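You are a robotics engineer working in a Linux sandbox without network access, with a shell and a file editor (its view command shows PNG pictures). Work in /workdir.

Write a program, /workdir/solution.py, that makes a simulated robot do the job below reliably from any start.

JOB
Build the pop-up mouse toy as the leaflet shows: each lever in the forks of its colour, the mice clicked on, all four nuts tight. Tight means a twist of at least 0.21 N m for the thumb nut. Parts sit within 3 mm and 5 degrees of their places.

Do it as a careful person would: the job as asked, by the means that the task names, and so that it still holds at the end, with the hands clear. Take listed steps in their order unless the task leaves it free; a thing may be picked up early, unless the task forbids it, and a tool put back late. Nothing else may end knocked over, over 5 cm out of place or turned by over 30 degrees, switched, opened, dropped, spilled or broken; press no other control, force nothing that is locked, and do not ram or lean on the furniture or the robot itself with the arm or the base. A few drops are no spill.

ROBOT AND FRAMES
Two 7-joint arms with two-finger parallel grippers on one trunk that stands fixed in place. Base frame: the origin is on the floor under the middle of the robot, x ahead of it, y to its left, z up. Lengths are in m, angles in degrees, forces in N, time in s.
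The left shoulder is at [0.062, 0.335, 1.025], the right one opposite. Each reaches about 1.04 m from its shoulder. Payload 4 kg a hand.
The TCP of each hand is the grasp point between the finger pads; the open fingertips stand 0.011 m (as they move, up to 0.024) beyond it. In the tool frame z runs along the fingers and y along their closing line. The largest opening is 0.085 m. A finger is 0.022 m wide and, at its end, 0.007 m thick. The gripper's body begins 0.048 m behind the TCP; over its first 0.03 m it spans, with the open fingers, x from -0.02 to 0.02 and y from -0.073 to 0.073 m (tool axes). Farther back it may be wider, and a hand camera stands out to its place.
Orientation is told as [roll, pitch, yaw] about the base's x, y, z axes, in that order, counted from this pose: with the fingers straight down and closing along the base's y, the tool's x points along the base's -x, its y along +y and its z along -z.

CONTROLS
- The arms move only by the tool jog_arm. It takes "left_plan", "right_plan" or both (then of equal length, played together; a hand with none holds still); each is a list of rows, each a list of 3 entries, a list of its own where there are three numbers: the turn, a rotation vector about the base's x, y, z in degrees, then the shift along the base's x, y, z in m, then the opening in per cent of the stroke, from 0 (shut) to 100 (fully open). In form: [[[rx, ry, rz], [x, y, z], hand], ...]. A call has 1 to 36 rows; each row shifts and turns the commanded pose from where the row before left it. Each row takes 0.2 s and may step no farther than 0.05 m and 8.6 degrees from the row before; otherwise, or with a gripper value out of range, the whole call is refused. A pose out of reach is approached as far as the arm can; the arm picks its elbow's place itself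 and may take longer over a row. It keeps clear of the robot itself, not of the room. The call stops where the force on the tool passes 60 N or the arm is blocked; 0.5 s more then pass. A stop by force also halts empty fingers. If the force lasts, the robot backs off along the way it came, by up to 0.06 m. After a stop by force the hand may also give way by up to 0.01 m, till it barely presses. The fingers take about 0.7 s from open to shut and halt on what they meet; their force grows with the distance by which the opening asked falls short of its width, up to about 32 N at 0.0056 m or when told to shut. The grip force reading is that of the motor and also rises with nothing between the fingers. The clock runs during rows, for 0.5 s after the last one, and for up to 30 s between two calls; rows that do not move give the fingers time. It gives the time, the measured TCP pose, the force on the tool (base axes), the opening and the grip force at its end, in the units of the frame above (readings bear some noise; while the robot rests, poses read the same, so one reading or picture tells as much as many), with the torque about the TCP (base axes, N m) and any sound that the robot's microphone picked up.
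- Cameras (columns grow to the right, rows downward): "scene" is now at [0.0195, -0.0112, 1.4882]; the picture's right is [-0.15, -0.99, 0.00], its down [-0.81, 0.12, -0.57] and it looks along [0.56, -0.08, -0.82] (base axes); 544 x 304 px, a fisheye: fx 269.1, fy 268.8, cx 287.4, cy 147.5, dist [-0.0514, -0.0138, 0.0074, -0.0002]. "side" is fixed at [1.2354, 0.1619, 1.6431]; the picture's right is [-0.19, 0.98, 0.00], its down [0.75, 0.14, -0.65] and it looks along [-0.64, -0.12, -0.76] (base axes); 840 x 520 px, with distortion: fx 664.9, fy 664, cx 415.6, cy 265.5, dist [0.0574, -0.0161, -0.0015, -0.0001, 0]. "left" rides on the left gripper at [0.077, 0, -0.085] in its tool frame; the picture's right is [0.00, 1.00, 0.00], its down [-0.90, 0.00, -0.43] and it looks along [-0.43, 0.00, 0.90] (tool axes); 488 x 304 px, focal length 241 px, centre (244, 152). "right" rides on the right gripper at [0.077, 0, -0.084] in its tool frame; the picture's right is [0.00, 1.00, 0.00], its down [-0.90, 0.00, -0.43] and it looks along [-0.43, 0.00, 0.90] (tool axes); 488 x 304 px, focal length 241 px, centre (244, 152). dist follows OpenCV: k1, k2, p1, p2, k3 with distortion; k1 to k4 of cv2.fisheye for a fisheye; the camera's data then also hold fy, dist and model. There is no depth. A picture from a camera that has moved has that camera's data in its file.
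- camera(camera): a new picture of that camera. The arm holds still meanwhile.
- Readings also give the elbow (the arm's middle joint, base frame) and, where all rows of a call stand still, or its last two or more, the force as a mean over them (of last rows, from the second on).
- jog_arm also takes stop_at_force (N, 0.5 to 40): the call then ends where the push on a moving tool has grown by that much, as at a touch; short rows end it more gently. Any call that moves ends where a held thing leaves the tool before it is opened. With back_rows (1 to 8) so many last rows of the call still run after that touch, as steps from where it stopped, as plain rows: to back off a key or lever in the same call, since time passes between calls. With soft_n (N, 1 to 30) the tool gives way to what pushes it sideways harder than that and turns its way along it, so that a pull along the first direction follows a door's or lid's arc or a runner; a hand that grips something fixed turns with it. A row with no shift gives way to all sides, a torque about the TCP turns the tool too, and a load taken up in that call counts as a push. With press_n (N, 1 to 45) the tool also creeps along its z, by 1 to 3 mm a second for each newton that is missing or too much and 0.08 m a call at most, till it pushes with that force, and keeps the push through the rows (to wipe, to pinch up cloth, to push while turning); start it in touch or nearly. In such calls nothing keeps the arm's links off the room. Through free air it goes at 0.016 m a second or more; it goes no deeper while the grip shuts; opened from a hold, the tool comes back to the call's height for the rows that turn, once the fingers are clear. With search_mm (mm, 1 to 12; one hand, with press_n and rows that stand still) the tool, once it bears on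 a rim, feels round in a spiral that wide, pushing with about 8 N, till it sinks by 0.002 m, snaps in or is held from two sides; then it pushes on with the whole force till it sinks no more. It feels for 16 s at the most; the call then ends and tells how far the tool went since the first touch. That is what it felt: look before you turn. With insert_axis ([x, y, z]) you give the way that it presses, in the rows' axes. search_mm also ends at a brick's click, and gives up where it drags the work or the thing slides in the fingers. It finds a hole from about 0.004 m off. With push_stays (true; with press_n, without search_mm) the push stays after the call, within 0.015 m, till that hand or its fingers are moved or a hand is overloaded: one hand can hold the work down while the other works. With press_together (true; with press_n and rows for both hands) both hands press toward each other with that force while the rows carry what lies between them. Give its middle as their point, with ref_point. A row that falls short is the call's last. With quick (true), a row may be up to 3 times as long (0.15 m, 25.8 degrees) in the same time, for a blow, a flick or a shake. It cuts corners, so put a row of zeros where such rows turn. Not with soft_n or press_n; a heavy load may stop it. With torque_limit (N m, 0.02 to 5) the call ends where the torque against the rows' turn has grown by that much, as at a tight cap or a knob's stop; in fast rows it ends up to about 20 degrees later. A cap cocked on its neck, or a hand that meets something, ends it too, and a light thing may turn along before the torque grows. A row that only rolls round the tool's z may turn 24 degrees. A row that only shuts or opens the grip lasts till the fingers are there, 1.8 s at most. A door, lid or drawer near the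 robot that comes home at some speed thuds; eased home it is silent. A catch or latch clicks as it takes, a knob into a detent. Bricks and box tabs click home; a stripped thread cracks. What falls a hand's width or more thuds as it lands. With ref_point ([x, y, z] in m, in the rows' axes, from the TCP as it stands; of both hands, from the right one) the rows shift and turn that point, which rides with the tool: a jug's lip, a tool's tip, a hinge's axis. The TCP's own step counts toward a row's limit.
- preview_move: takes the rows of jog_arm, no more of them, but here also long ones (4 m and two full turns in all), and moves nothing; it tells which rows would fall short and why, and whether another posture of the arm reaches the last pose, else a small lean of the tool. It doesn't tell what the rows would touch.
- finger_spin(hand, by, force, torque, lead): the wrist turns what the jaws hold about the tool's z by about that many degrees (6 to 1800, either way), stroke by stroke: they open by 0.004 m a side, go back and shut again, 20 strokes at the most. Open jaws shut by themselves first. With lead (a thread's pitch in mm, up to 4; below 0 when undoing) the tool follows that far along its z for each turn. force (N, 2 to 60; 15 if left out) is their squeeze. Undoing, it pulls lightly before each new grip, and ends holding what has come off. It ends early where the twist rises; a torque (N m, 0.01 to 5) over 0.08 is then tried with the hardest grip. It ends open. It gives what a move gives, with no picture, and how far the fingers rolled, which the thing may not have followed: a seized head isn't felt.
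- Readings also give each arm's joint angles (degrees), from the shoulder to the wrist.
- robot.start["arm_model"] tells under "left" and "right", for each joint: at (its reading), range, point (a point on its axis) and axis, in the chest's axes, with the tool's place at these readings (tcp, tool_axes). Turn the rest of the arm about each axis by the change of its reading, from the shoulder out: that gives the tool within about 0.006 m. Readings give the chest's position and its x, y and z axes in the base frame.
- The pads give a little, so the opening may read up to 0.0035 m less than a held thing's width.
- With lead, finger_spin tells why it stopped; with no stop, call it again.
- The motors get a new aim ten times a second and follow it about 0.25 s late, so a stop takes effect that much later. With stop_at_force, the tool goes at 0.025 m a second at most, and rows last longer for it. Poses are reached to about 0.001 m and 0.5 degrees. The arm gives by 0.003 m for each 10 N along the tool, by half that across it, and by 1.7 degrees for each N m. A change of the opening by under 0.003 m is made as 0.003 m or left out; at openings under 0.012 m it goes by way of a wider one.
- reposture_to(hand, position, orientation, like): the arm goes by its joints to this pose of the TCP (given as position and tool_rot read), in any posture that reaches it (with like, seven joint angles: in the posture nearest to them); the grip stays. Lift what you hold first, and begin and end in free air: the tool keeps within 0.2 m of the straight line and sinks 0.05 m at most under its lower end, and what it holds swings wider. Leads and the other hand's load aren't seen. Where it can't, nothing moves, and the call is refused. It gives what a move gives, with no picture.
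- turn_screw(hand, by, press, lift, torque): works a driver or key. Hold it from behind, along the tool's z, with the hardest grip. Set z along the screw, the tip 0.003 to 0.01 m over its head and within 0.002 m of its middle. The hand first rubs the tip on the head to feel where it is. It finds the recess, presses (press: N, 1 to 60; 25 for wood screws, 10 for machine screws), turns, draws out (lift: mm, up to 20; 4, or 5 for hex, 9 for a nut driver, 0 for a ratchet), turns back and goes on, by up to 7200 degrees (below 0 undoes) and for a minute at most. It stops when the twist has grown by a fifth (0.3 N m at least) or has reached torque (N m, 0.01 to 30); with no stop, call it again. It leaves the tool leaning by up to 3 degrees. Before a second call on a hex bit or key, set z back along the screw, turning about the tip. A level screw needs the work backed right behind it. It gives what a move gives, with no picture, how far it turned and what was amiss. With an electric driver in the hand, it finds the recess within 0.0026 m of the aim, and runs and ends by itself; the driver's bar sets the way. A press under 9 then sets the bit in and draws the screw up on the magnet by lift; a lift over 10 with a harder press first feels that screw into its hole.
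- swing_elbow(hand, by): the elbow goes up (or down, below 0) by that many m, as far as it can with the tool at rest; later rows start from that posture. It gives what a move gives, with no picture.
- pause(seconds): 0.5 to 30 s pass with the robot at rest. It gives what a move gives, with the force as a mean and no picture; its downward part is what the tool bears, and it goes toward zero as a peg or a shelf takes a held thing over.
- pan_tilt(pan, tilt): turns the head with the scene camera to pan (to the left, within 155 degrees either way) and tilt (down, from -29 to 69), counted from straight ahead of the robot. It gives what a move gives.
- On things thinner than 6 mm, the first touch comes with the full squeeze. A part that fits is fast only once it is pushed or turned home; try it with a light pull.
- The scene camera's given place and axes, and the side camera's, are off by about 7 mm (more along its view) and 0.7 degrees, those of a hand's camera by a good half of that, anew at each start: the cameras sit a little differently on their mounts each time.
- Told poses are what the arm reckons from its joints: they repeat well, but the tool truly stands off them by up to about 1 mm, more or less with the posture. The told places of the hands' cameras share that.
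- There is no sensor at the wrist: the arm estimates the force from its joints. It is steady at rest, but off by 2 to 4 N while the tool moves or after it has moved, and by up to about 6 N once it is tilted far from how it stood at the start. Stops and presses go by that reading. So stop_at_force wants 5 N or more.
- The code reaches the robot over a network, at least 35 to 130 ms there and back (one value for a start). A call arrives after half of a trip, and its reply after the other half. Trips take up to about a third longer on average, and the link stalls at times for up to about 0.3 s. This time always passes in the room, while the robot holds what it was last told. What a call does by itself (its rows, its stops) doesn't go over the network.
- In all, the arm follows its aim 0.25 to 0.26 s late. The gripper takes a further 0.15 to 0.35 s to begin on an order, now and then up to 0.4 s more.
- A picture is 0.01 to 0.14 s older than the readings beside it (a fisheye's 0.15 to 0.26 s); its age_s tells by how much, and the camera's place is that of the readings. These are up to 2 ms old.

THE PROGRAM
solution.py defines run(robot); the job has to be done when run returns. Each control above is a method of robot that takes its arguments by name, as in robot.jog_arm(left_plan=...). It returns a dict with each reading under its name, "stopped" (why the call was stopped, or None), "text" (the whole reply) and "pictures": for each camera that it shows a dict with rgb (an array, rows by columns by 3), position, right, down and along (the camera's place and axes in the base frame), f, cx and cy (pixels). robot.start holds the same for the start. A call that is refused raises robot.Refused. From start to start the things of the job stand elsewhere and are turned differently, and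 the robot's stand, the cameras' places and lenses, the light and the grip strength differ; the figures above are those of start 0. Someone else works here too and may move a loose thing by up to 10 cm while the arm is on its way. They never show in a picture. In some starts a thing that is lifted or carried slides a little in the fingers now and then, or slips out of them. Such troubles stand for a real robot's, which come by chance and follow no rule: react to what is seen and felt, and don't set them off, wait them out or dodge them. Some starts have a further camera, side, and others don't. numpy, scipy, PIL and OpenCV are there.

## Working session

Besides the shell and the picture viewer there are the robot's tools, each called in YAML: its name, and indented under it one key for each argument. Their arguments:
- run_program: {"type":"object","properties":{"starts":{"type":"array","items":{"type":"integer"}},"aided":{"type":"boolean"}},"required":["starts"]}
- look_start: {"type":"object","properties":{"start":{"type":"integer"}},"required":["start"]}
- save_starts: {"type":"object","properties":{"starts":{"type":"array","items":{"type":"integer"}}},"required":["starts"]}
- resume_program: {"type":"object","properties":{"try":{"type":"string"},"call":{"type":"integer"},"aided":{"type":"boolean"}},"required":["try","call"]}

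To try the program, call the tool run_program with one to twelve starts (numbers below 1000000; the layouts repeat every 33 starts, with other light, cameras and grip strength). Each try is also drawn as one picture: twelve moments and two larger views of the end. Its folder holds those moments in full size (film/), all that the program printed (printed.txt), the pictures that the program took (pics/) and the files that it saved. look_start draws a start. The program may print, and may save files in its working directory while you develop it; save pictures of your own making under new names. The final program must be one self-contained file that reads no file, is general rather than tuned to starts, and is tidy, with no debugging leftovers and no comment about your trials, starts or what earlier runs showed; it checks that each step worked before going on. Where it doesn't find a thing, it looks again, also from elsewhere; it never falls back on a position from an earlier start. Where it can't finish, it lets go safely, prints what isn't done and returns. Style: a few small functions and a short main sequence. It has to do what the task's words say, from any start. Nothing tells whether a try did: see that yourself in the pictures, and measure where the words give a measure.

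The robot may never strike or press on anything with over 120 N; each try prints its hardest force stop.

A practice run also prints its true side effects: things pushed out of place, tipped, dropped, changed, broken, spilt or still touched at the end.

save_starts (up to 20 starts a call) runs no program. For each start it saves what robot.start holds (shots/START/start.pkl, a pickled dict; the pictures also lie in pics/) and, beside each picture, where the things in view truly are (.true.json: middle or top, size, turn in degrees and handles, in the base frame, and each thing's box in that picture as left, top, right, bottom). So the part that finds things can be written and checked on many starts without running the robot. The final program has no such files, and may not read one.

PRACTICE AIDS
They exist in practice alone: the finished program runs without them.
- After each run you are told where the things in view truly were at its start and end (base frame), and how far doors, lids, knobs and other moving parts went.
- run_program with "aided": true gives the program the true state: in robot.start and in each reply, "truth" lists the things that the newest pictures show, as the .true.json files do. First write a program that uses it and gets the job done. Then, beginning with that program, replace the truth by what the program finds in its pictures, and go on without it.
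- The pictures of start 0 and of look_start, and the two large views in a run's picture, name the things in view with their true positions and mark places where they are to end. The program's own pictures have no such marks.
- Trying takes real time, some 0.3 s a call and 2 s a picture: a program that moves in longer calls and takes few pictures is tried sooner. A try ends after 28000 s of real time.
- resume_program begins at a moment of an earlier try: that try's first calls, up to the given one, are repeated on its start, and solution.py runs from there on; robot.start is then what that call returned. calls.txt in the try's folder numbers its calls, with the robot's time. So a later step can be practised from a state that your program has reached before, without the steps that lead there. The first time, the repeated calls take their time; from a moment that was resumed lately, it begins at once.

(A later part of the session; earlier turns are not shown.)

```bash
cd /workdir; cat src/e_arm.py src/f_bench.py
```

```text
# ---------------------------------------------------------------- the arms
class Mishap(Exception):
    """A step went wrong; a new try may mend it."""


class Arm:
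    UPPER, FORE, WRIST, REACH = 0.421, 0.3145, 0.3095, 0.726
    OVERHEAD = TABLE + 0.11  # nothing but the leaflet stands this high
    GIVE = 0.3 * MM  # sideways, for each newton

    def __init__(self, robot, side):
        self.robot, self.side, self.sign = robot, side, 1 if side == "left" else -1
        self.shoulder = np.array([0.061, 0.332 * self.sign, 1.025])
        self.home = hand((0.40, 0.56 * self.sign, 1.0), 180 + 25 * self.sign)
        self.reading = robot.start
        self.aim, self.opening = self.tool, 85
        self.fix, self.gains = None, None
        self.held, self.hold, self.origin, self.width = None, None, None, 0
        self.clicked = False

    @property
    def tool(self):
        roll, pitch, yaw = self.reading[f"{self.side}_tool_rot"]
        return pose(self.reading[f"{self.side}_position"], z=yaw, y=pitch, x=roll) @ pose(y=180)

    @property
    def gap(self):
        return self.reading[f"{self.side}_finger_gap"] / MM

    @property
    def flipped(self):
        """Whether the upper arm has passed over the vertical, which leaves the first joint little range."""
        return self.reading[f"{self.side}_joint angles"][1] < 0

    @property
    def force(self):
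        return np.array(self.reading[f"{self.side}_wrist_force"])

    def effort(self, T, lift=0.04):
        """How awkward each of these tool poses is; endless if it, or the pose so much higher, is out of reach."""
        x, z = T[..., :3, 0], T[..., :3, 2]
        wrist = T[..., :3, 3] - self.WRIST * z - self.shoulder
        span, raised = norm(wrist, axis=-1), norm(wrist + lift * UP, axis=-1)
        side = unit(np.cross(UP, wrist))
        bend = np.arccos(np.clip((span ** 2 + self.FORE ** 2 - self.UPPER ** 2) / (2 * span * self.FORE), -1, 1))[..., None]
        forearm = np.cos(bend) * unit(wrist) + np.sin(bend) * np.cross(side, unit(wrist))
        hinge = unit(np.cross(forearm, z))
        q5, q6 = angle(hinge, side), angle(forearm, z)
        q7, lean = angle(x, np.cross(z, hinge)), angle(z, -UP)
        twist = np.abs(wrap(heading(self.upright(T)) - heading(wrist)))
        easy = (span > 0.28) & (raised < self.REACH) & (q5 < 95) & (q6 > 12) & (q6 < 105) & (np.maximum(q7, twist) < 160)
        strain = np.maximum(raised - 0.70, 0) / 0.015 + np.maximum(-self.sign * T[..., 1, 3] - 0.25, 0) / 0.02
        cost = (lean / 22) ** 2 + (q5 / 60) ** 2 + (q7 / 120) ** 4 + strain
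        return np.where(easy, cost, np.inf)

    @staticmethod
    def upright(T):
        """The tool's x once the tool is swung to point straight down."""
        x, z = T[..., :3, 0], T[..., :3, 2]
        return x + x[..., 2:] / (1.000001 - z[..., 2:]) * (z - UP)

    def split(self, T):
        """A pose as place, swing from the vertical and twist, the last counted without passing the wrist's stop."""
        swing = unit(np.cross(-UP, T[:3, 2])) * angle(-UP, T[:3, 2])
        bearing = heading(T[:3, 3] - self.WRIST * T[:3, 2] - self.shoulder)
        return np.r_[T[:3, 3], swing, bearing + wrap(heading(self.upright(T)) - bearing)]

    def between(self, A, B):
        a, b = self.split(A), self.split(B)
        count = int(max(norm(b[:3] - a[:3]) / 0.008, norm(b[3:] - a[3:]) / 1.3)) + 2
        return [turned(hand(v[:3], v[6] + 180), v[3:6], v[:3]) for v in np.linspace(a, b, count)[1:]]

    def points(self, T, opening=0):
        """Points on the hand and its load at this pose."""
        points = hand_points(round(opening or self.opening or self.gap))
        if self.held:
            points = np.vstack([points, moved(inv(self.hold), np.vstack([self.held.shape.corners, self.held.shape.cloud]))])
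        return moved(T, points)

    def aloft(self, T):
        """The pose raised clear of the table's things."""
        return self.raised(T, max(self.OVERHEAD - self.points(T)[:, 2].min(), 0))

    def skim(self, way, relief):
        """The poses brought down to the heights that the relief asks for, with gentle slopes."""
        heights = np.array([T[2, 3] + (relief(points) - points[:, 2]).max() for T, points in zip(way, map(self.points, way))])
        return [self.raised(T, (heights - 4 * MM * np.abs(np.arange(len(way)) - k)).max() - T[2, 3]) for k, T in enumerate(way)]

    def raised(self, T, by):
        """The pose so much higher, and drawn in if it is then out of reach."""
        T = shifted(T, UP * by)
        wrist = T[:3, 3] - self.WRIST * T[:3, 2] - self.shoulder
        excess = max(norm(wrist[:2]) - np.sqrt(self.REACH ** 2 - wrist[2] ** 2), 0)
        return shifted(T, -excess * unit(wrist * [1, 1, 0]))

    def call(self, control, **options):
        self.reading = getattr(self.robot, control)(**options)
        self.clicked |= "heard: snap" in self.reading["text"]
        if self.held:
            self.held.pose = self.tool @ inv(self.hold)
        return self.reading["stopped"]

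    def follow(self, legs, step=0.047, rest=0, loaded=False, **options):
        """Runs along chains of poses; gives the reason if the arm stopped on the way."""
        rows, percent = [], round(self.opening / 0.85, 1)
        for leg in legs:
            for T, after in zip(leg, leg[1:] + [None]):
                if after is None or norm((after - self.aim)[:3, 3]) > step or norm(turn_between(self.aim, after)) > 8.2:
                    count = int(max(norm((T - self.aim)[:3, 3]) / step, norm(turn_between(self.aim, T)) / 8.2) - 1e-6) + 1
                    for left in range(count, 0, -1):
                        turn, shift = (turn_between(self.aim, T) / left).round(1), ((T - self.aim)[:3, 3] / left).round(4)
                        self.aim = shifted(turned(self.aim, turn, self.aim[:3, 3]), shift)
                        rows.append([turn.tolist(), shift.tolist(), percent])
        rows += [[[0, 0, 0], [0, 0, 0], percent]] * rest
        stopped = None
        while rows and not stopped:
            stopped = self.call("jog_arm", **{f"{self.side}_plan": rows[:36]}, **options)
            rows = rows[36:]
        off, turn = (self.tool - self.aim)[:3, 3], turn_between(self.aim, self.tool)
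        if stopped:
            self.aim = self.tool
        elif not loaded and not options:
            share = 0.4 if norm(off) < 0.004 and norm(turn) < 2.5 else 1
            self.aim = shifted(turned(self.aim, share * turn, self.aim[:3, 3]), share * off)
        return stopped

    def move(self, T, **options):
        return self.follow([self.between(self.aim, T)], **options)

    def travel(self, T, relief=None):
        """Goes to a pose over the tops of the things; with their relief, lower and slower."""
        start, end = (self.aim, T) if relief else (self.aloft(self.aim), self.aloft(T))
        way = [start] + self.between(start, end)
        way = self.skim(way, relief) if relief else [self.aloft(P) for P in way]
        stopped = self.follow([self.between(self.aim, way[0]), way[1:], self.between(way[-1], T)], 0.03 if relief else 0.047, rest=1)
        if stopped or norm((self.tool - T)[:3, 3]) > 0.005 or norm(turn_between(self.tool, T)) > 3:
            raise Mishap(stopped or f"the {self.side} arm fell short")

    def rise(self, by):
        return self.move(self.raised(self.aim, by), step=0.02, rest=1)

    def over(self, T):
        return (self.tool - T)[2, 3]

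    def press(self, T, force, depth):
        """Presses down in small steps, each set back on the plumb line through T, until a click, this force, or this depth under T."""
        idle = self.force
        for _ in range(40):
            load = self.force - idle
            if self.clicked or load[2] > force or self.over(T) < -depth:
                break
            drift = (self.tool - T)[:3, 3] - self.GIVE * load
            aim = turned(self.aim, 0.7 * turn_between(self.tool, T), self.aim[:3, 3])
            self.move(shifted(aim, np.r_[-0.8 * drift[:2], -2.2 * MM]), loaded=True)
        self.move(self.tool, step=0.008, rest=1, loaded=True)

    def set_opening(self, opening):
        self.opening = min(opening, 85)
        self.follow([], rest=3)

    def straighten(self):
        """Goes home by the joints, elbow up."""
        self.move(self.aloft(self.aim))
        with suppress(self.robot.Refused):
            self.call("reposture_to", hand=self.side, position=self.home[:3, 3].tolist(), orientation=[0, 0, -155 * self.sign],
                      like=[-34 * self.sign, 20, 0, 90, 0, 70, 0])
        self.aim = self.tool
        with suppress(Mishap):
            self.park()

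    def park(self):
        if norm((self.aim - self.home)[:3, 3]) > 0.01:
            self.travel(self.home)

    def picture(self):
        return self.robot.camera(camera=self.side)["pictures"][self.side]

    def view(self, picture, tool):
        return View(picture, camera_frame(picture) @ self.fix, self.gains, tool, round(self.gap))

    def look(self):
        return self.view(self.picture(), self.tool)

    def sweep(self, shift):
        """Views from above of this arm's half of the table."""
        self.opening, pictures, tools = 85, [], []
        for row, x in enumerate((0.74, 0.58, 0.42)):
            for y in (0.1, 0.3, 0.5)[::(-1) ** row]:
                self.travel(hand(shift + (x, y * self.sign, 0.97), 180, 25))
                pictures.append(self.picture())
                tools.append(self.tool)
        self.park()
        if self.fix is None:
            self.fix, self.gains = calibrate(pictures, tools)
        return [self.view(picture, tool) for picture, tool in zip(pictures, tools)]


# ---------------------------------------------------------------- the bench: what is where, and how to get at it
class Bench:
    def __init__(self, robot):
        self.arms = [Arm(robot, "left"), Arm(robot, "right")]
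        self.base, self.trays, self.leaflet = None, [], []
        self.loose, self.seated = [], {}
        self.clutter = cKDTree(np.zeros((1, 3)))
        self.slide = np.zeros(3)  # how far the base has yet to be drawn
        self.stuck = 0  # how often the next part was not to be had; each time the fingers make do with less room
        self.shunned = []  # tool poses at which something went wrong
        self.mirages = []  # places at which a close look found nothing
        self.viewpoints = cycle([mm(0, 0, 0), mm(-60, 50, 0), mm(-30, -50, 0), mm(-80, 0, 20)])

    @property
    def things(self):
        return [*self.leaflet, *self.trays, *filter(None, [self.base]), *self.seated.values(), *self.loose]

    @property
    def guises(self):
        """What the base may look like by now."""
        return (TOY,) if LID in self.seated else (BASE, TOY)

    def lacking(self, kind):
        return sum(seat.kind is kind for seat in SEATS) - sum(thing.kind is kind for thing in self.things)

    def screens(self, thing, *views):
        return screens([t for t in self.things if t is not thing], thing.shape, thing.pose, views)

    def use(self, arm):
        for other in self.arms:
            if other is not arm:
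                other.park()
        if arm.flipped:
            arm.straighten()

    def set_base(self, T):
        for thing in [*self.seated.values(), *(t for t in self.loose if t.fast)]:
            thing.pose = T @ inv(self.base.pose) @ thing.pose
        self.base = Thing(BASE, T)

    def suspicion(self, thing):
        """What speaks against a find at this place: other things lie there, or a close look was in vain."""
        cluttered = thing.shape.radius < 0.1 and self.clutter.query(np.r_[thing.middle[:2], TABLE + 0.03])[0] < 0.015
        return 0.1 * cluttered + 0.06 * sum(norm(thing.middle - place) < 0.02 for place in self.mirages)

    def survey(self):
        """Looks over the whole table and finds all that is not yet built in."""
        views, shift = [], next(self.viewpoints)
        for arm in self.arms:
            self.use(arm)
            views += arm.sweep(shift)
        top, before, doubtful = Map(views, self.suspicion), self.things, []
        self.loose = [t for t in self.loose if t.fast]

        def find(kind, count, known):
            earlier = [t.pose for t in before if t.kind is (BASE if kind is TOY else kind) and t not in known]
            return top.find(kind, count, known, [top.examine(kind, [T], known) for T in earlier])

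        self.leaflet = find(LEAFLET, 1, []) or self.leaflet
        trays = find(RACK, 1, []) or self.trays[:1]
        self.trays = trays + (find(TRAY, 1, trays) or self.trays[1:])
        fitted = [t for t in self.seated.values() if t.kind is not BOARD]
        base, = next(filter(None, (find(kind, 1, self.leaflet + fitted) for kind in self.guises)), [self.base])  # a fallen board may hide it
        if not base or [tray.kind for tray in self.trays] != [RACK, TRAY]:
            self.trays = []
            raise Mishap("the base or a tray is not to be seen")
        self.set_base(base.pose)
        seat = next(seat for seat in SEATS if seat not in self.seated)
        before += [Thing(seat.kind, shifted(self.base.pose @ seat.pose, UP * k * seat.entry)) for k in (0, 0.7)]
        for kind in PARTS:
            for thing in find(kind, self.lacking(kind), self.things):
                (self.loose if clear(thing) else doubtful).append(thing)
        rest = Map(views, self.suspicion, self.things)
        for kind in PARTS:
            self.loose += rest.find(kind, self.lacking(kind), self.things, [t for t in doubtful if t.kind is kind])
        self.clutter = cKDTree(top.clutter(self.things))
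        if any(t.kind is BOARD and not upset(t) for t in self.loose):  # then it hides none of the toy
            self.seated = {seat: part for seat, part in self.seated.items() if self.still_there(part, facing(views, part.middle))}

    def still_there(self, part, views):
        score, _ = shake(part.shape, part.pose, views, np.array([1, 1, 0.3, 0.3, 0.3, 0.5]), self.screens(part, *views))
        return score > (0.53 if part.kind is SPACER else 0.33)

    def floor(self, points):
        """The height of what lies under the points: the table, a tray, the base or the fitted board."""
        def over(slab):
            return (np.abs(moved(inv(slab.pose), points)[..., :2]) < slab.shape.hulls[0].max_bound[:2]).all(-1)

        heights = [5 * over(tray) for tray in self.trays] + [14 * over(self.base)]
        if LID in self.seated:
            heights.append(78 * over(self.seated[LID]) * (points[..., 2] > TABLE + 0.07))
        return TABLE + np.max(heights, 0) * MM

    def relief(self, load):
        """Tells at what heights a load clears the things near given points, even the loose ones that someone has moved."""
        def cells(points):
            return tuple(((points[:, :2] + 1) / (5 * MM)).astype(int).T)

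        def spread(clouds, reach):
            tops = np.full((500, 400), TABLE)
            for points in clouds:
                np.maximum.at(tops, cells(points), points[:, 2])
            return cv2.dilate(tops, cv2.getStructuringElement(cv2.MORPH_ELLIPSE, (reach // 5 * 2 + 1,) * 2))

        every, loose = ([t.cloud for t in things if t is not load] for things in (self.things, self.loose))
        heights = np.maximum(spread(every + [self.clutter.data], 25) + 0.015 + load.shape.radius / 5, spread(loose, 110) + 0.005)
        unseen = 0.07 if any(map(self.lacking, PARTS)) else 0.03
        return lambda points: heights[cells(points)].clip(TABLE + unseen, Arm.OVERHEAD)

    def obstacles(self, *without):
        return cKDTree(np.vstack([t.cloud for t in self.things if t not in without]))

    def clearance(self, T, opening, obstacles):
        """How far the hand at this pose stays from the table and the obstacles."""
        solid = hand_solid(round(opening))
        corners = moved(T, solid.corners)
        points = moved(inv(T), obstacles.data[obstacles.query_ball_point(moved(T, (0, 0, -0.07)), 0.15)])
        close = points[(np.abs(points[:, 1]) < 0.085) & (points[:, 2] < 0.035)]
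        return min((corners[:, 2] - self.floor(corners)).min() + 2 * MM, solid.distance(close).min(initial=0.02))

    def risk(self, T, opening, obstacles):
        """The cost of the hand's nearness to things at this pose."""
        room = self.clearance(T, opening, obstacles)
        if room < (1.5 - 0.8 * min(self.stuck, 5)) * MM:
            return np.inf
        shunned = sum(norm((T - S)[:3, 3]) < 0.015 and norm(turn_between(T, S)) < 25 for S in self.shunned)
        near_clutter = self.clutter.query(moved(T, hand_solid(opening).corners))[0].min() < 0.008
        return max(6 - room / MM, 0) ** 2 / 8 + 2 * shunned + 2 * near_clutter

    def site(self):
        """Points over the ground that the toy needs, on its way and at its end."""
        ground = moved(self.base.pose, box(np.linspace(-105, 69, 19), np.linspace(-120, 120, 25), [0]))
        return cKDTree(np.vstack([ground + k * self.slide for k in (0, 0.5, 1)])[:, :2])

    def outside(self, points):
        """How far the points lie outside the ground that the trays span."""
        sides = ConvexHull(np.vstack([moved(t.pose, t.shape.corners)[:, :2] for t in self.trays])).equations
        return (points[..., :2] @ sides[:, :2].T + sides[:, 2]).max(-1)

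    def stops(self, part, attitudes):
        """Free poses in which a part can be set down for a while."""
        spots = box(range(340, 1020, 4), range(-700, 700, 4), [0])
        points = self.obstacles(part).data
        busy = cKDTree(points[points[:, 2] > TABLE + 8 * MM, :2])
        room = np.min([busy.query(spots[:, :2], distance_upper_bound=0.05)[0].clip(0, 0.05), self.site().query(spots[:, :2])[0] - 0.02,
                       0.02 - self.outside(spots)], 0)
        free, poses = spots[room > 0.015], []
        for T in (part.kind.resting(turn @ A, np.zeros(3)) for A in attitudes for turn in circle(30)):
            cells = (free[:, None, :2] + moved(T, part.shape.cloud[::len(part.shape.cloud) // 40])[:, :2] - spots[0, :2]) / (4 * MM)
            least = sample(room.reshape(170, 350).astype(np.float32), cells[..., ::-1]).min(1)
            merit = np.where(least > 0.012, least.clip(0, 0.035) - 0.05 * free[:, 0], -np.inf)
            for _ in range(12):
                if np.isfinite(merit.max(initial=-np.inf)):
                    spot = free[merit.argmax()]
                    merit[norm(free - spot, axis=1) < 0.05] = -np.inf
                    poses.append(shifted(T, spot + UP * self.floor(spot)))
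        return poses

    def plan(self, part, goals=None, lean=60, direct=False):
        """The first move of the cheapest chain that takes a part to one of the goals, or else upright to any free spot."""
        if goals and upset(part):
            return self.plan(part)._replace(final=False)
        kind, obstacles = part.kind, self.obstacles(part)
        starts, upright, lying = stances(part), [], []
        if tumbled(part):
            rolls = [a for a in (roll_of(part) - 45, roll_of(part) + 45) if abs(wrap(a)) < abs(roll_of(part)) - 20]
            upright = [shifted(T, UP * 7 * MM) for T in self.stops(part, [pose(x=a) for a in rolls])]
        elif kind is BOARD:
            rack = self.trays[1].pose @ pose(mm(75, 0, 21))
            racks = [rack] if goals else [rack, rack @ pose(mm(48, 0, 0), y=45) @ pose(mm(-48, 0, 0))]  # let go aslant, it tips flat
            upright = [T @ turn for T in racks for turn in circle(180)]
        elif not direct:
            upright = self.stops(part, [pose()])
            lying = self.stops(part, [aim for aim, _ in starts]) if part.tilt > 45 and kind not in LEVERS else []
        stops, ends = (upright + lying, goals) if goals else (lying, upright)
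        nodes = np.array([aim for aim, _ in starts] + stops + ends)
        first, last = len(starts), len(starts) + len(stops)
        tools, rough = nodes[:, None] @ kind.tools, np.array([hold.rough for hold in kind.holds])
        cost = np.array([arm.effort(tools) for arm in self.arms]) + rough
        cost[:, angle(tools[..., :3, 2], -UP) > np.where(np.arange(len(nodes)) < last, 56, lean)[:, None]] = np.inf
        cost[:, last:, rough > 0] += np.inf if goals else 0
        cost[:, :first] += [norm((tools[:first] - arm.aim)[..., :3, :], axis=(-1, -2)) / 3 for arm in self.arms]
        cost[:, :first] += np.array([norm(turn_between(aim, part.pose)) / 20 * (kind in LEVERS) for aim, _ in starts])[:, None]
        cost += sum(2 * norm((nodes - T)[:, None, :3, 3], axis=-1) for T in (part.pose, goals[0] if goals else part.pose))
        checked = set()
        while True:
            chain = cheapest_chain(cost, first, last)
            if not chain and direct:
                raise Mishap(f"no way to grip the {kind.name}")
            if not chain:
                return self.shove(part, obstacles)
            fresh = {(node, hold) for _, start, end, hold in chain for node in (start, end)} - checked
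            if not fresh:
                arm, start, end, hold = chain[0]
                return Move(self.arms[arm], kind.holds[hold].width, tools[start, hold], starts[start][1], nodes[end], tools[end, hold], end >= last)
            for node, hold in fresh:
                cost[:, node, hold] += self.risk(tools[node, hold], kind.holds[hold].width + 6, obstacles)
            checked |= fresh

    def in_the_open(self, part, obstacles):
        """Whether some hand has room to grip a part."""
        tools = stances(part)[0][0] @ part.kind.tools
        easy = (np.min([arm.effort(tools) for arm in self.arms], 0) < 8) & (angle(tools[:, :3, 2], -UP) < 50)
        return any(self.risk(tools[k], part.kind.holds[k].width + 6, obstacles) < 1 for k in np.flatnonzero(easy))

    def shove(self, part, obstacles):
        """A push with the shut fingers that takes a hemmed-in part into the open."""
        def room(shift):
            return walls.query((cloud + shift)[:, :2])[0].min()

        def trouble(push):
            cramped = sum(max(0.005 - room(k * push), 0) for k in (0.25, 0.5, 0.75)) + max(0.016 - room(push), 0)
            return norm(push) / 6 + cramped + max(self.outside(part.middle + push), 0) / 6

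        cloud = part.cloud
        bottom, top = cloud[:, 2].min(), cloud[:, 2].max()
        walls = cKDTree(obstacles.data[obstacles.data[:, 2] > bottom + 4 * MM, :2])
        pushes = [moved(turn, mm(length, 0, 0)) for turn in circle(15) for length in (12, 18, 26, 36, 50, 65, 85)]
        for push in sorted(pushes, key=trouble):
            way, target = unit(push), shifted(part.pose, push)
            if min(room(k * push) for k in np.linspace(0.3, 1, 8)) < min(room(0), 2 * MM) or not self.in_the_open(Thing(part.kind, target), obstacles):
                continue
            behind = part.middle - way * (((part.middle - cloud) @ way).max() + 0.011)
            for z, lean, side in product(np.arange(bottom + 3 * MM, top - 5 * MM, 2 * MM)[:12], (0, 15, -15, 30, -30, 45, -45), (90, -90)):
                start = hand(np.r_[behind[:2], z], heading(way) + side, lean) @ pose(mm(0, 0, -fingertip(0)))
                path = np.linspace(start, shifted(start, push + 0.004 * way), 5)
                if all(self.risk(T, 0, obstacles) < 2 + self.stuck for T in path):
                    arm = min(self.arms, key=lambda arm: arm.effort(path, 0.05).max())
                    if arm.effort(path, 0.05).max() < 7:
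                        return Move(arm, 0, start, part.pose, target, path[-1], False)
        self.stuck += 1
        raise Mishap(f"no way to move the {part.kind.name}")


Move = namedtuple("Move", "arm width pick held target put final")


def cheapest_chain(cost, first, last, toll=5.0):
    """Moves (arm, from, to, hold) from a node before first to one from last on; cost is by arm, node and hold."""
    togo = np.where(np.arange(cost.shape[1]) < last, np.inf, 0)
    for _ in range(4):
        put = cost + togo[:, None]
        pick = cost + put.min(1)[:, None]
        togo[first:last] = pick[:, first:last].min((0, 2)) + toll
    chain, node = [], pick[:, :first].min((0, 2)).argmin()
    while node < last and np.isfinite(pick[:, node].min()):
        arm, hold = np.unravel_index(pick[:, node].argmin(), pick[:, node].shape)
        chain.append((arm, node, put[arm, :, hold].argmin(), hold))
        node = chain[-1][2]
    return chain


def roll_of(part):
    return np.degrees(np.arctan2(part.pose[2, 1], part.pose[2, 2]))


def tumbled(part):
    """Whether it is a lever on its side or back, which has to be tipped over its edge."""
    return part.kind in LEVERS and abs(roll_of(part)) > 70


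def upset(part):
    """Whether a part has to be laid out properly before it can be fitted."""
    return tumbled(part) or part.kind in (MOUSE, BOARD) and part.tilt > 30 or part.kind is BOARD and part.middle[2] > TABLE + 0.04


def stances(part):
    """Pairs of poses: one to aim a grip at, and the one that the part has once the fingers have shut."""
    T, kind = part.pose, part.kind
    if kind in LEVERS:
        roll = (roll_of(part) + 45) % 90 - 45 if tumbled(part) else roll_of(part)
        return [(P, P) for P in (T @ pose(x=-np.clip(roll, -most, most)) for most in ((0, 10, 20, 30) if abs(roll) > 3 else (3,)))]
    if kind is MOUSE and part.tilt > 30:
        waist = pose(moved(T, mm(0, 0, 5.5)), z=heading(T[:3, 2]), y=part.tilt)  # set down 25 degrees short of upright, it rights itself
        return [(waist @ pose(y=-25) @ pose(mm(0, 0, -10)), waist @ pose(mm(0, 0, -5.5)))]
    if kind in (SPACER, NUT) and part.tilt > 45:
        ends = [pose(T[:3, 3], z=heading(end), y=angle(end, UP)) for end in (T[:3, 2], -T[:3, 2])]
        return [(P @ pose(mm(0, 0, 9), y=-5) @ pose(mm(0, 0, -9)), P) for P in ends]
    return [(T, T)]
```

```bash
cd /workdir; cat src/g_job.py
```

```text
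# ---------------------------------------------------------------- looking closely
def levelled(T):
    return pose(T[:3, 3], z=heading(T[:3, 0]))


def see_base(bench, view):
    """Finds the base anew in a close view."""
    guess = levelled(bench.base.pose)
    guess[2, 3] = TABLE
    guesses = [turned(guess, UP * turn, view.tool[:3, 3]) for turn in (0, -2.5, 2.5)]
    for kind in bench.guises:
        others = [t for t in bench.screens(bench.base, view) if kind is BASE or t.kind is not BOARD]
        seen = settle(kind, guesses, [view], others, play=2, lift=0.4)
        if likely(seen):
            return bench.set_base(seen.pose)
    raise Mishap("the base has moved")


def see_stud(bench, arm, seat, view):
    """Places the base by the tip of one stud, since the board has play on them."""
    guess = bench.base.pose @ pose(seat.pose[:3, 3] * [1, 1, 0])
    seen = fit(STUD_TIP, guess, [view], (0.7, 0.7, 0.02, 0.02, 0.02, 0.02), [arm.held], (2, 1.5, 1.2))
    bench.set_base(shifted(bench.base.pose, (seen - guess)[:3, 3]))


def see_loose(bench, part, view):
    """A part as a close view shows it, set flat on its floor if it is near that."""
    kind, others = part.kind, bench.screens(part, view)
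    floor, bottom = bench.floor(part.middle), part.cloud[:, 2].min()
    ground = np.r_[part.middle[:2], floor if bottom < floor + 7 * MM else bottom]
    guess = levelled(part.pose) if kind is SPACER and part.tilt < 25 else part.pose
    guesses = [[guess]] + [[kind.resting(T, ground) for T in turns] for turns in (STANDING, ON_FLANK, ON_NOSE) if kind is MOUSE]
    seen = max((settle(kind, poses, [view], others, lift=1) for poses in guesses), key=lambda thing: thing.score - thing.tilt / 1800)
    level = seen.tilt < 9 and kind not in LEVERS
    flat = kind.resting(levelled(seen.pose) if level else seen.pose, np.r_[seen.middle[:2], bench.floor(seen.middle)])
    drop, sight = (moved(flat, kind.shape.middle) - seen.middle)[2], seen.middle - view.eye
    if abs(drop) > 5 * MM:
        return seen
    flat = fit(kind.shape, shifted(flat, sight * [1, 1, 0] * drop / sight[2]), [view], (3, 3, 0.1, 0.3, 0.3, 5), others, (2, 1.5, 1.2))
    return Thing(kind, flat, seen.score)


def see_fitted(bench, part, seat, view):
    """A part on its seat: quite home, unless a higher or crooked pose fits the view clearly better."""
    see_base(bench, view)
    kind, home, others = part.kind, nearest(seat_poses(bench, seat), part.pose), bench.screens(part, view)
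    snug = settle(kind, [home], [view], others, play=0.8, lift=0.05, tilt=1.5 if kind is MOUSE else 0.3)
    guesses = [shifted(home, UP * k * seat.entry) for k in (0, 0.5, 1)]
    proud = settle(kind, guesses, [view], others, play=1.2, lift=1.5, tilt=4 if kind in LEVERS else 1)
    return snug if snug.score > proud.score - 0.05 else proud


def see_part(bench, part, view):
    seat = seat_of(bench, part)
    seen = see_fitted(bench, part, seat, view) if seat else see_loose(bench, part, view)
    if not likely(seen):
        part.fast = False
        bench.mirages += [] if seat else [part.middle]
        raise Mishap(f"the {part.kind.name} is not where it was")
    part.pose = seen.pose


def see_around(bench, part, view):
    """Places what lies beside a part by the same view, since the grip depends on the gaps between them."""
    for thing in bench.trays + bench.loose:
        if thing is not part and thing.distance(part.cloud).min() < 0.025 and not seat_of(bench, thing):
            seen = settle(thing.kind, [thing.pose], [view], bench.screens(thing, view), lift=1, tilt=0.2)
            if seen.score > 0.62 and thing.distance(seen.cloud).max() < 0.008:
                thing.pose = seen.pose


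def see_held(arm, view):
    """Measures how the part sits in the fingers: as it was gripped, unless another pose fits the view clearly better."""
    def seen(T, pitch):
        T = fit(part.shape, T, [view], (1, 0.5, 1, pitch / 2, pitch, 4 if part.kind is MOUSE else 0.7), about=about, axes=tool[:3, :3])
        return Thing(part.kind, T, likeness(part.shape, T, [view])[0])

    part, tool = arm.held, arm.tool
    about = moved(tool, mm(0, 0, 18))
    spins = (0, -10, 10, -20, 20, -30, 30) if part.kind is MOUSE else (0,)
    starts = [shifted(turned(part.pose @ pose(z=spin), tool[:3, 1] * pitch, about), -UP * sag * MM)
              for sag, pitch, spin in product((0, 3, 6), (0, -6, 6), spins)]
    kept, slid = seen(part.pose, 0.4), max((seen(T, 1.5) for T in starts), key=lambda thing: thing.score)
    doubt = 0.03 + 3 * norm(slid.middle - kept.middle)
    held = kept if kept.score > slid.score - doubt else slid
    if held.score < 0.38:
        raise Mishap(f"the {part.kind.name} sits askew in the fingers")
    part.pose, arm.hold = held.pose, inv(held.pose) @ tool


def see_mounted(bench, part, seat, view):
    """Measures how a part lies in the play of its seat."""
    local = inv(bench.base.pose) @ part.pose
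    guess = bench.base.pose @ pose(np.r_[local[:2, 3], seat.pose[2, 3]], z=heading(local[:3, 0]))
    part.pose = fit(part.shape, guess, [view], (1, 1, 0.02, 0.02, 0.02, 2), bench.screens(part, view), (2, 1.5, 1.2), axes=guess[:3, :3])


# ---------------------------------------------------------------- taking and setting down
def perch(bench, arm, T):
    """A pose over T from which the open hand can look without touching anything."""
    obstacles = bench.obstacles()
    for height in np.arange(0.05, 0.15, 0.01):
        P = arm.raised(T, height)
        if bench.clearance(P, 85, obstacles) > 0.012 - 1e-6 or height > 0.135:
            return P


def elbow_room(bench, part, T, width):
    """The opening with which the fingers pass a part and keep off its neighbours."""
    obstacles = bench.obstacles(part)
    room = min(bench.clearance(T, width + 6, obstacles), 3 * MM) - 0.3 * MM
    openings = range(width + 6, width + (7 if part is bench.base else 15), 2)
    return max(opening for opening in openings if bench.clearance(T, opening, obstacles) > room)


def approach(bench, part, *wishes):
    """Looks at a part from over the place of the grip, until the planned move holds good."""
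    move = bench.plan(part, *wishes)
    for looks in range(4):
        arm, aimed = move.arm, move.pick
        bench.use(arm)
        arm.opening = 85
        bench.shunned.append(aimed)
        arm.travel(perch(bench, arm, aimed))
        bench.shunned.pop()
        if looks < 3:
            view = arm.look()
            if view.bare(part.cloud, bench.screens(part, view)).mean() > 0.3:
                see_part(bench, part, view)
            see_around(bench, part, view)
            move = bench.plan(part, *wishes)
        if move.arm is arm and norm((move.pick - aimed)[:3, 3]) < 0.025 and norm(turn_between(aimed, move.pick)) < 35:
            return move


def descend(bench, arm, part, T, opening):
    """Brings the fingers down beside a part."""
    bench.shunned.append(T)
    arm.opening = opening
    arm.move(arm.raised(T, max((arm.aim - T)[2, 3], 0.03)), rest=3)
    arm.move(shifted(T, 0.025 * unit(UP - T[2, 1] * T[:3, 1])), step=0.02)
    if arm.move(T, step=0.004, stop_at_force=7):
        if arm.over(T) > 3 * MM:
            raise Mishap(f"the fingers met something beside the {part.kind.name}")
        arm.rise(1.5 * MM)


def grip(bench, arm, part, T, width):
    arm.width = width
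    descend(bench, arm, part, T, elbow_room(bench, part, T, width))
    arm.set_opening(0)
    if not -5 < arm.gap - width < 3.5:
        raise Mishap(f"the fingers missed the {part.kind.name}")
    bench.shunned.pop()


def nudge(bench, arm, part, move):
    descend(bench, arm, part, move.pick, 0)
    arm.move(move.put, step=0.003, stop_at_force=7)
    arm.move(shifted(arm.aim, 3 * MM * unit((move.pick - move.put)[:3, 3])))
    arm.rise(0.035)
    part.pose = move.target


def carry(bench, arm, T):
    """Carries the held part low over the table, so that it does not bounce away if it slips out."""
    arm.travel(T, bench.relief(arm.held))
    if arm.gap < arm.width - 6:
        raise Mishap(f"the {arm.held.kind.name} slipped out")


def let_go(bench, arm):
    part, arm.held = arm.held, None
    arm.set_opening(elbow_room(bench, part, arm.tool, arm.width))
    back = arm.aim @ pose(mm(0, 0, -12))
    arm.follow([[back], [arm.raised(back, 0.023)]], step=0.012, rest=1)


def set_down(bench, arm, target, T):
    """Sets the held part on a free spot, with the tool near T."""
    part = arm.held
    drop = arm.points(T, arm.width + 4)[:, 2].min() - bench.floor(target[:3, 3]) - 0.3 * MM
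    carry(bench, arm, arm.raised(T, 0.03 - min(drop, 0)))
    if arm.move(shifted(T, -UP * drop), step=0.003, stop_at_force=6):
        arm.rise(1 * MM)
    let_go(bench, arm)
    if angle(target[:3, 2], UP) < 20:
        part.pose = target


def fetch(bench, part, *wishes):
    """Takes a part with a hold that suits a goal; first frees it, or changes the hold on the table, if need be."""
    for _ in range(7):
        move = approach(bench, part, *wishes)
        arm = move.arm
        if not move.width:
            nudge(bench, arm, part, move)
            continue
        grip(bench, arm, part, move.pick, move.width)
        arm.held, arm.hold, arm.origin, arm.clicked = part, inv(move.held) @ move.pick, move.pick, False
        if move.final:
            return move
        set_down(bench, arm, move.target, move.put)
    raise Mishap(f"the {part.kind.name} does not come right")


def put_aside(bench, part):
    move = fetch(bench, part)
    set_down(bench, move.arm, move.target, move.put)
    if part.tilt > 20 or part.kind is BOARD:
        raise Mishap(f"the {part.kind.name} has been tipped over and is to be found anew")


# ---------------------------------------------------------------- the steps of the leaflet
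TORQUE = 0.36  # N m, for the nuts
FEELERS = [moved(turn, mm(r, 0, 0)) for r, step in ((0, 360), (1.1, 60), (2.1, 30), (3.1, 30)) for turn in circle(step)]


def nearest(poses, T):
    return min(poses, key=lambda P: norm(P - T))


def seat_poses(bench, seat):
    place = bench.seated[seat.on].pose @ inv(seat.on.pose) if seat.on in bench.seated else bench.base.pose
    return [place @ seat.pose @ turn for turn in seat.turns]


def misfit(bench, part, seat):
    """How far a part is from its seat: across and up (m), and turned (degrees)."""
    off = inv(nearest(seat_poses(bench, seat), part.pose)) @ part.pose
    lean = angle(off[:3, 2], UP)
    return norm(off[:2, 3]), off[2, 3], min(lean, 180 - lean) if seat.kind in (SPACER, NUT) else norm(turn_between(np.eye(4), off))


def seat_of(bench, part):
    """The free seat on which a part is already, if not yet home."""
    for seat in SEATS:
        if seat.kind is part.kind and seat not in bench.seated and part.tilt < 25:
            across, up, _ = misfit(bench, part, seat)
            if across < (0.015 if part.fast else 0.006) and -0.007 < up < seat.entry + 0.004:
                return seat


def make_room(bench):
    """Clears the toy's ground, and draws the base near enough for the hands to stand upright over its studs."""
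    def reached(shift):
        def easy(seat, arms):
            tools = np.array([shifted(T, shift + UP * seat.entry) for T in seat_poses(bench, seat)])[:, None] @ seat.kind.tools
            tools = tools[angle(tools[..., :3, 2], -UP) < 3]
            return min(arm.effort(tools, 0.035).min() for arm in arms) < 1.8
        return all(easy(seat, bench.arms) for seat in STEPS[4]) and easy(LID, bench.arms[1:])

    if bench.stuck % 4 == 3:
        bench.stuck, bench.slide = bench.stuck + 1, mm(40, 0, 0)
        draw_base(bench)
        raise Mishap("the toy has been pushed back to show what lies under its paddles")
    shifts = [mm(-x, 0, 0) for x in (0, *range(10, 190, 5))]
    bench.slide = next((shift for shift in shifts if reached(shift + mm(8, 0, 0) * shift.any())), shifts[-1])
    for part in sorted(bench.loose, key=lambda part: -part.middle[2]):
        near = bench.site().query(part.cloud[:, :2])[0].min() < (0.004 if part.kind in LEVERS else 0.018)
        behind = moved(inv(bench.base.pose), part.middle)[0] > 0.07 and bench.slide[0] < -0.02
        if near and not behind and part.kind is not BOARD and not seat_of(bench, part):
            put_aside(bench, part)
    if bench.slide.any():
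        draw_base(bench)


def draw_base(bench):
    move = bench.plan(bench.base, [bench.base.pose], direct=True)
    arm, hold = move.arm, inv(bench.base.pose) @ move.pick
    bench.use(arm)
    arm.opening = 85
    arm.travel(arm.aloft(move.pick))
    see_base(bench, arm.look())
    grip(bench, arm, bench.base, bench.base.pose @ hold, move.width)
    arm.move(shifted(arm.aim, bench.slide), step=0.008, rest=1, loaded=True)
    arm.move(arm.tool, rest=1, loaded=True)
    bench.set_base(levelled(arm.tool @ inv(hold)))
    arm.set_opening(move.width + 6)
    arm.move(arm.aloft(arm.aim), step=0.02)
    arm.set_opening(85)
    see_base(bench, arm.look())
    bench.slide = np.zeros(3)


def line_up(bench, arm, seat, target):
    """Brings the held part over its seat by sight; gives the tool's pose for the seated part."""
    carry(bench, arm, arm.aloft(shifted(target @ arm.hold, UP * seat.hover)))
    for _ in range(3):
        view = arm.look()
        see_held(arm, view)
        see_base(bench, view)
        if seat.on:
            see_mounted(bench, bench.seated[seat.on], seat.on, view)
        if seat.kind is NUT:
            see_stud(bench, arm, seat, view)
        T = nearest(seat_poses(bench, seat), target) @ arm.hold
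        hover = shifted(T, UP * seat.hover)
        if norm((hover - arm.tool)[:3, 3]) < 0.012:
            break
        if arm.move(hover, step=0.02, rest=1):
            raise Mishap(f"the {seat.name} was lost over its seat")
    return T


def lower(arm, seat, T):
    """Lowers the held part into its seat; where it catches at the mouth, feels round for the way in."""
    def deep(k):
        """The heights felt at the mouth show how much lower the part hangs than it seemed."""
        return heights[k] < seat.bite + min(sorted([seat.entry] * 2 + list(heights.values()))[-2] - seat.entry, 2.5 * MM)

    heights = {}
    for _ in FEELERS:
        k = next(filter(deep, heights), len(heights))
        above = shifted(T, FEELERS[k] + UP * (seat.entry + 4.5 * MM))
        arm.move(above, step=0.01, rest=1)
        if norm((arm.tool - above)[:3, 3]) > 3 * MM:
            raise Mishap(f"the arm cannot hold the {seat.name} over its seat")
        arm.move(shifted(T, FEELERS[k] + UP * max(seat.entry - 0.02, -2 * MM)), step=0.0015, stop_at_force=6)
        if arm.gap < arm.width - 6:
            raise Mishap(f"the {seat.name} slipped out")
        heights[k] = arm.over(T)
        if deep(k):
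            return shifted(T, FEELERS[k])
    raise Mishap(f"the {seat.name} does not go in")


def slide_home(bench, arm, seat, T):
    """Slides a part down its seat; where it sticks, a little aside and harder."""
    for force, offset, turn in zip(range(7, 22), FEELERS, cycle((0, 0.3, -0.3, 0))):
        if arm.over(T) > 2 * MM:
            aside = shifted(turned(T, UP * turn, T[:3, 3]), 0.7 * offset)
            arm.move(shifted(aside, UP * (arm.over(T) + MM)))
            arm.move(shifted(aside, -UP * MM), step=0.003, stop_at_force=force)
    arm.move(arm.tool, loaded=True)
    if arm.over(T) > 6.5 * MM:
        raise Mishap(f"the {seat.name} does not go home")
    let_go(bench, arm)


def click_home(bench, arm, seat, T):
    """Pushes a mouse on until it clicks; what the grip cannot push, the shut fingertips do."""
    part, arm.origin = arm.held, None
    arm.move(shifted(T, UP * arm.over(T)), step=0.002, rest=1)
    if not part.fast:
        arm.press(T, 35, 3 * MM)
    nose = moved(T @ inv(arm.hold), mm(0, 0, 27.5))
    let_go(bench, arm)
    if not part.fast and not arm.clicked:
        T = shifted(T, nose - moved(T, mm(0, 0, fingertip(0))))
        arm.set_opening(0)
        arm.move(shifted(T, UP * 0.012), step=0.01, rest=1)
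        arm.press(T, 47, 4 * MM)
        part.fast = abs(arm.over(T)) < 2.5 * MM
        arm.rise(3 * MM)
        arm.set_opening(30)
        arm.rise(0.01)
    part.fast |= arm.clicked


def screw_home(bench, arm, seat, T):
    """Spins a nut down until it is tight on the board; one that jams higher up is first undone. The strokes may drag the base."""
    def spin(by, **limit):
        stopped = arm.call("finger_spin", hand=arm.side, by=by, lead=1.25 * np.sign(by), **limit)
        arm.aim = arm.tool
        return stopped or ""

    part, start, jammed, arm.origin = arm.held, arm.tool, arm.held.fast, None
    for _ in range(7):
        if jammed:
            spin(-540)
        stopped = spin(1800, torque=TORQUE)
        jammed = "torque" in stopped and min(arm.over(T), arm.over(start) + 9 * MM) > 4.5 * MM
        if stopped and not jammed:
            break
        if arm.over(T) < 2 * MM:
            arm.rise(2 * MM - arm.over(T))
    part.fast, arm.held = "torque" in stopped and not jammed, None
    bench.set_base(shifted(bench.base.pose, (arm.tool - start)[:3, 3] * [1, 1, 0]))
    arm.set_opening(arm.width + 12)
    arm.rise(0.035)


def inspect(bench, arm, part, seat):
    """Looks at a part that was just fitted; tells whether it sits as it should."""
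    part.pose = nearest(seat_poses(bench, seat), part.pose)
    arm.opening = 85
    arm.move(perch(bench, arm, shifted(arm.aim, -UP * 0.035)), rest=3)
    see_part(bench, part, arm.look())
    across, up, turn = misfit(bench, part, seat)
    return max(across, up) < 3 * MM and turn < 3.5 and (part.fast or part.kind not in (MOUSE, NUT))


def build(bench, seat, finish):
    """Brings a part of the right kind to a seat and fits it there."""
    parts = [part for part in bench.loose if part.kind is seat.kind]
    if not parts:
        bench.stuck += 1
        raise Mishap(f"no {seat.kind.name} is to be seen")
    part = min(parts, key=lambda part: norm(part.middle - moved(bench.base.pose, seat.pose[:3, 3])))
    if upset(part):
        put_aside(bench, part)
    for _ in range(3):
        goals = seat_poses(bench, seat)
        mending = part.kind in (MOUSE, SPACER, NUT) and seat_of(bench, part) is seat
        if mending:
            part.pose = shifted(levelled(part.pose), UP * max(-misfit(bench, part, seat)[1], 0))
        move = fetch(bench, part, [nearest(goals, part.pose)] if mending else goals, seat.lean, mending)
        arm, T = move.arm, move.put
        if mending:
            arm.origin = None
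        else:
            bench.shunned.append(T)
            T = lower(arm, seat, line_up(bench, arm, seat, move.target))
            bench.shunned.pop()
        finish(bench, arm, seat, T)
        if inspect(bench, arm, part, seat):
            bench.loose.remove(part)
            bench.seated[seat], bench.stuck = part, 0
            return
    raise Mishap(f"the {seat.name} does not sit right")


def assemble(bench):
    make_room(bench)
    for step, finish in zip(STEPS, (slide_home, click_home, slide_home, slide_home, screw_home)):
        for seat in step:
            if seat not in bench.seated:
                build(bench, seat, finish)


def clear_hands(bench):
    """Puts back what a hand still carries, and takes both hands home."""
    for arm in sorted(bench.arms, key=lambda arm: -norm(arm.aim - arm.home)):
        origin, arm.origin = arm.origin, None
        if arm.held and origin is not None and arm.gap > arm.width - 6:
            with suppress(Mishap):
                set_down(bench, arm, origin @ inv(arm.hold), origin)
        arm.held = None
        arm.set_opening(max(arm.opening, arm.gap + 6))
        arm.straighten()


def run(robot):
    bench, setbacks = Bench(robot), Counter()
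    while len(bench.seated) < len(SEATS) and setbacks[len(bench.seated)] < 10:
        try:
            clear_hands(bench)
            bench.survey()
            assemble(bench)
        except (Mishap, robot.Refused, ValueError) as trouble:
            setbacks[len(bench.seated)] += 1
            print(f"Looking over the table again: {trouble}.")
    clear_hands(bench)
    undone = [seat.name for seat in SEATS if seat not in bench.seated]
    print("Not fitted: " + ", ".join(undone) if undone else "The toy is built.")
```

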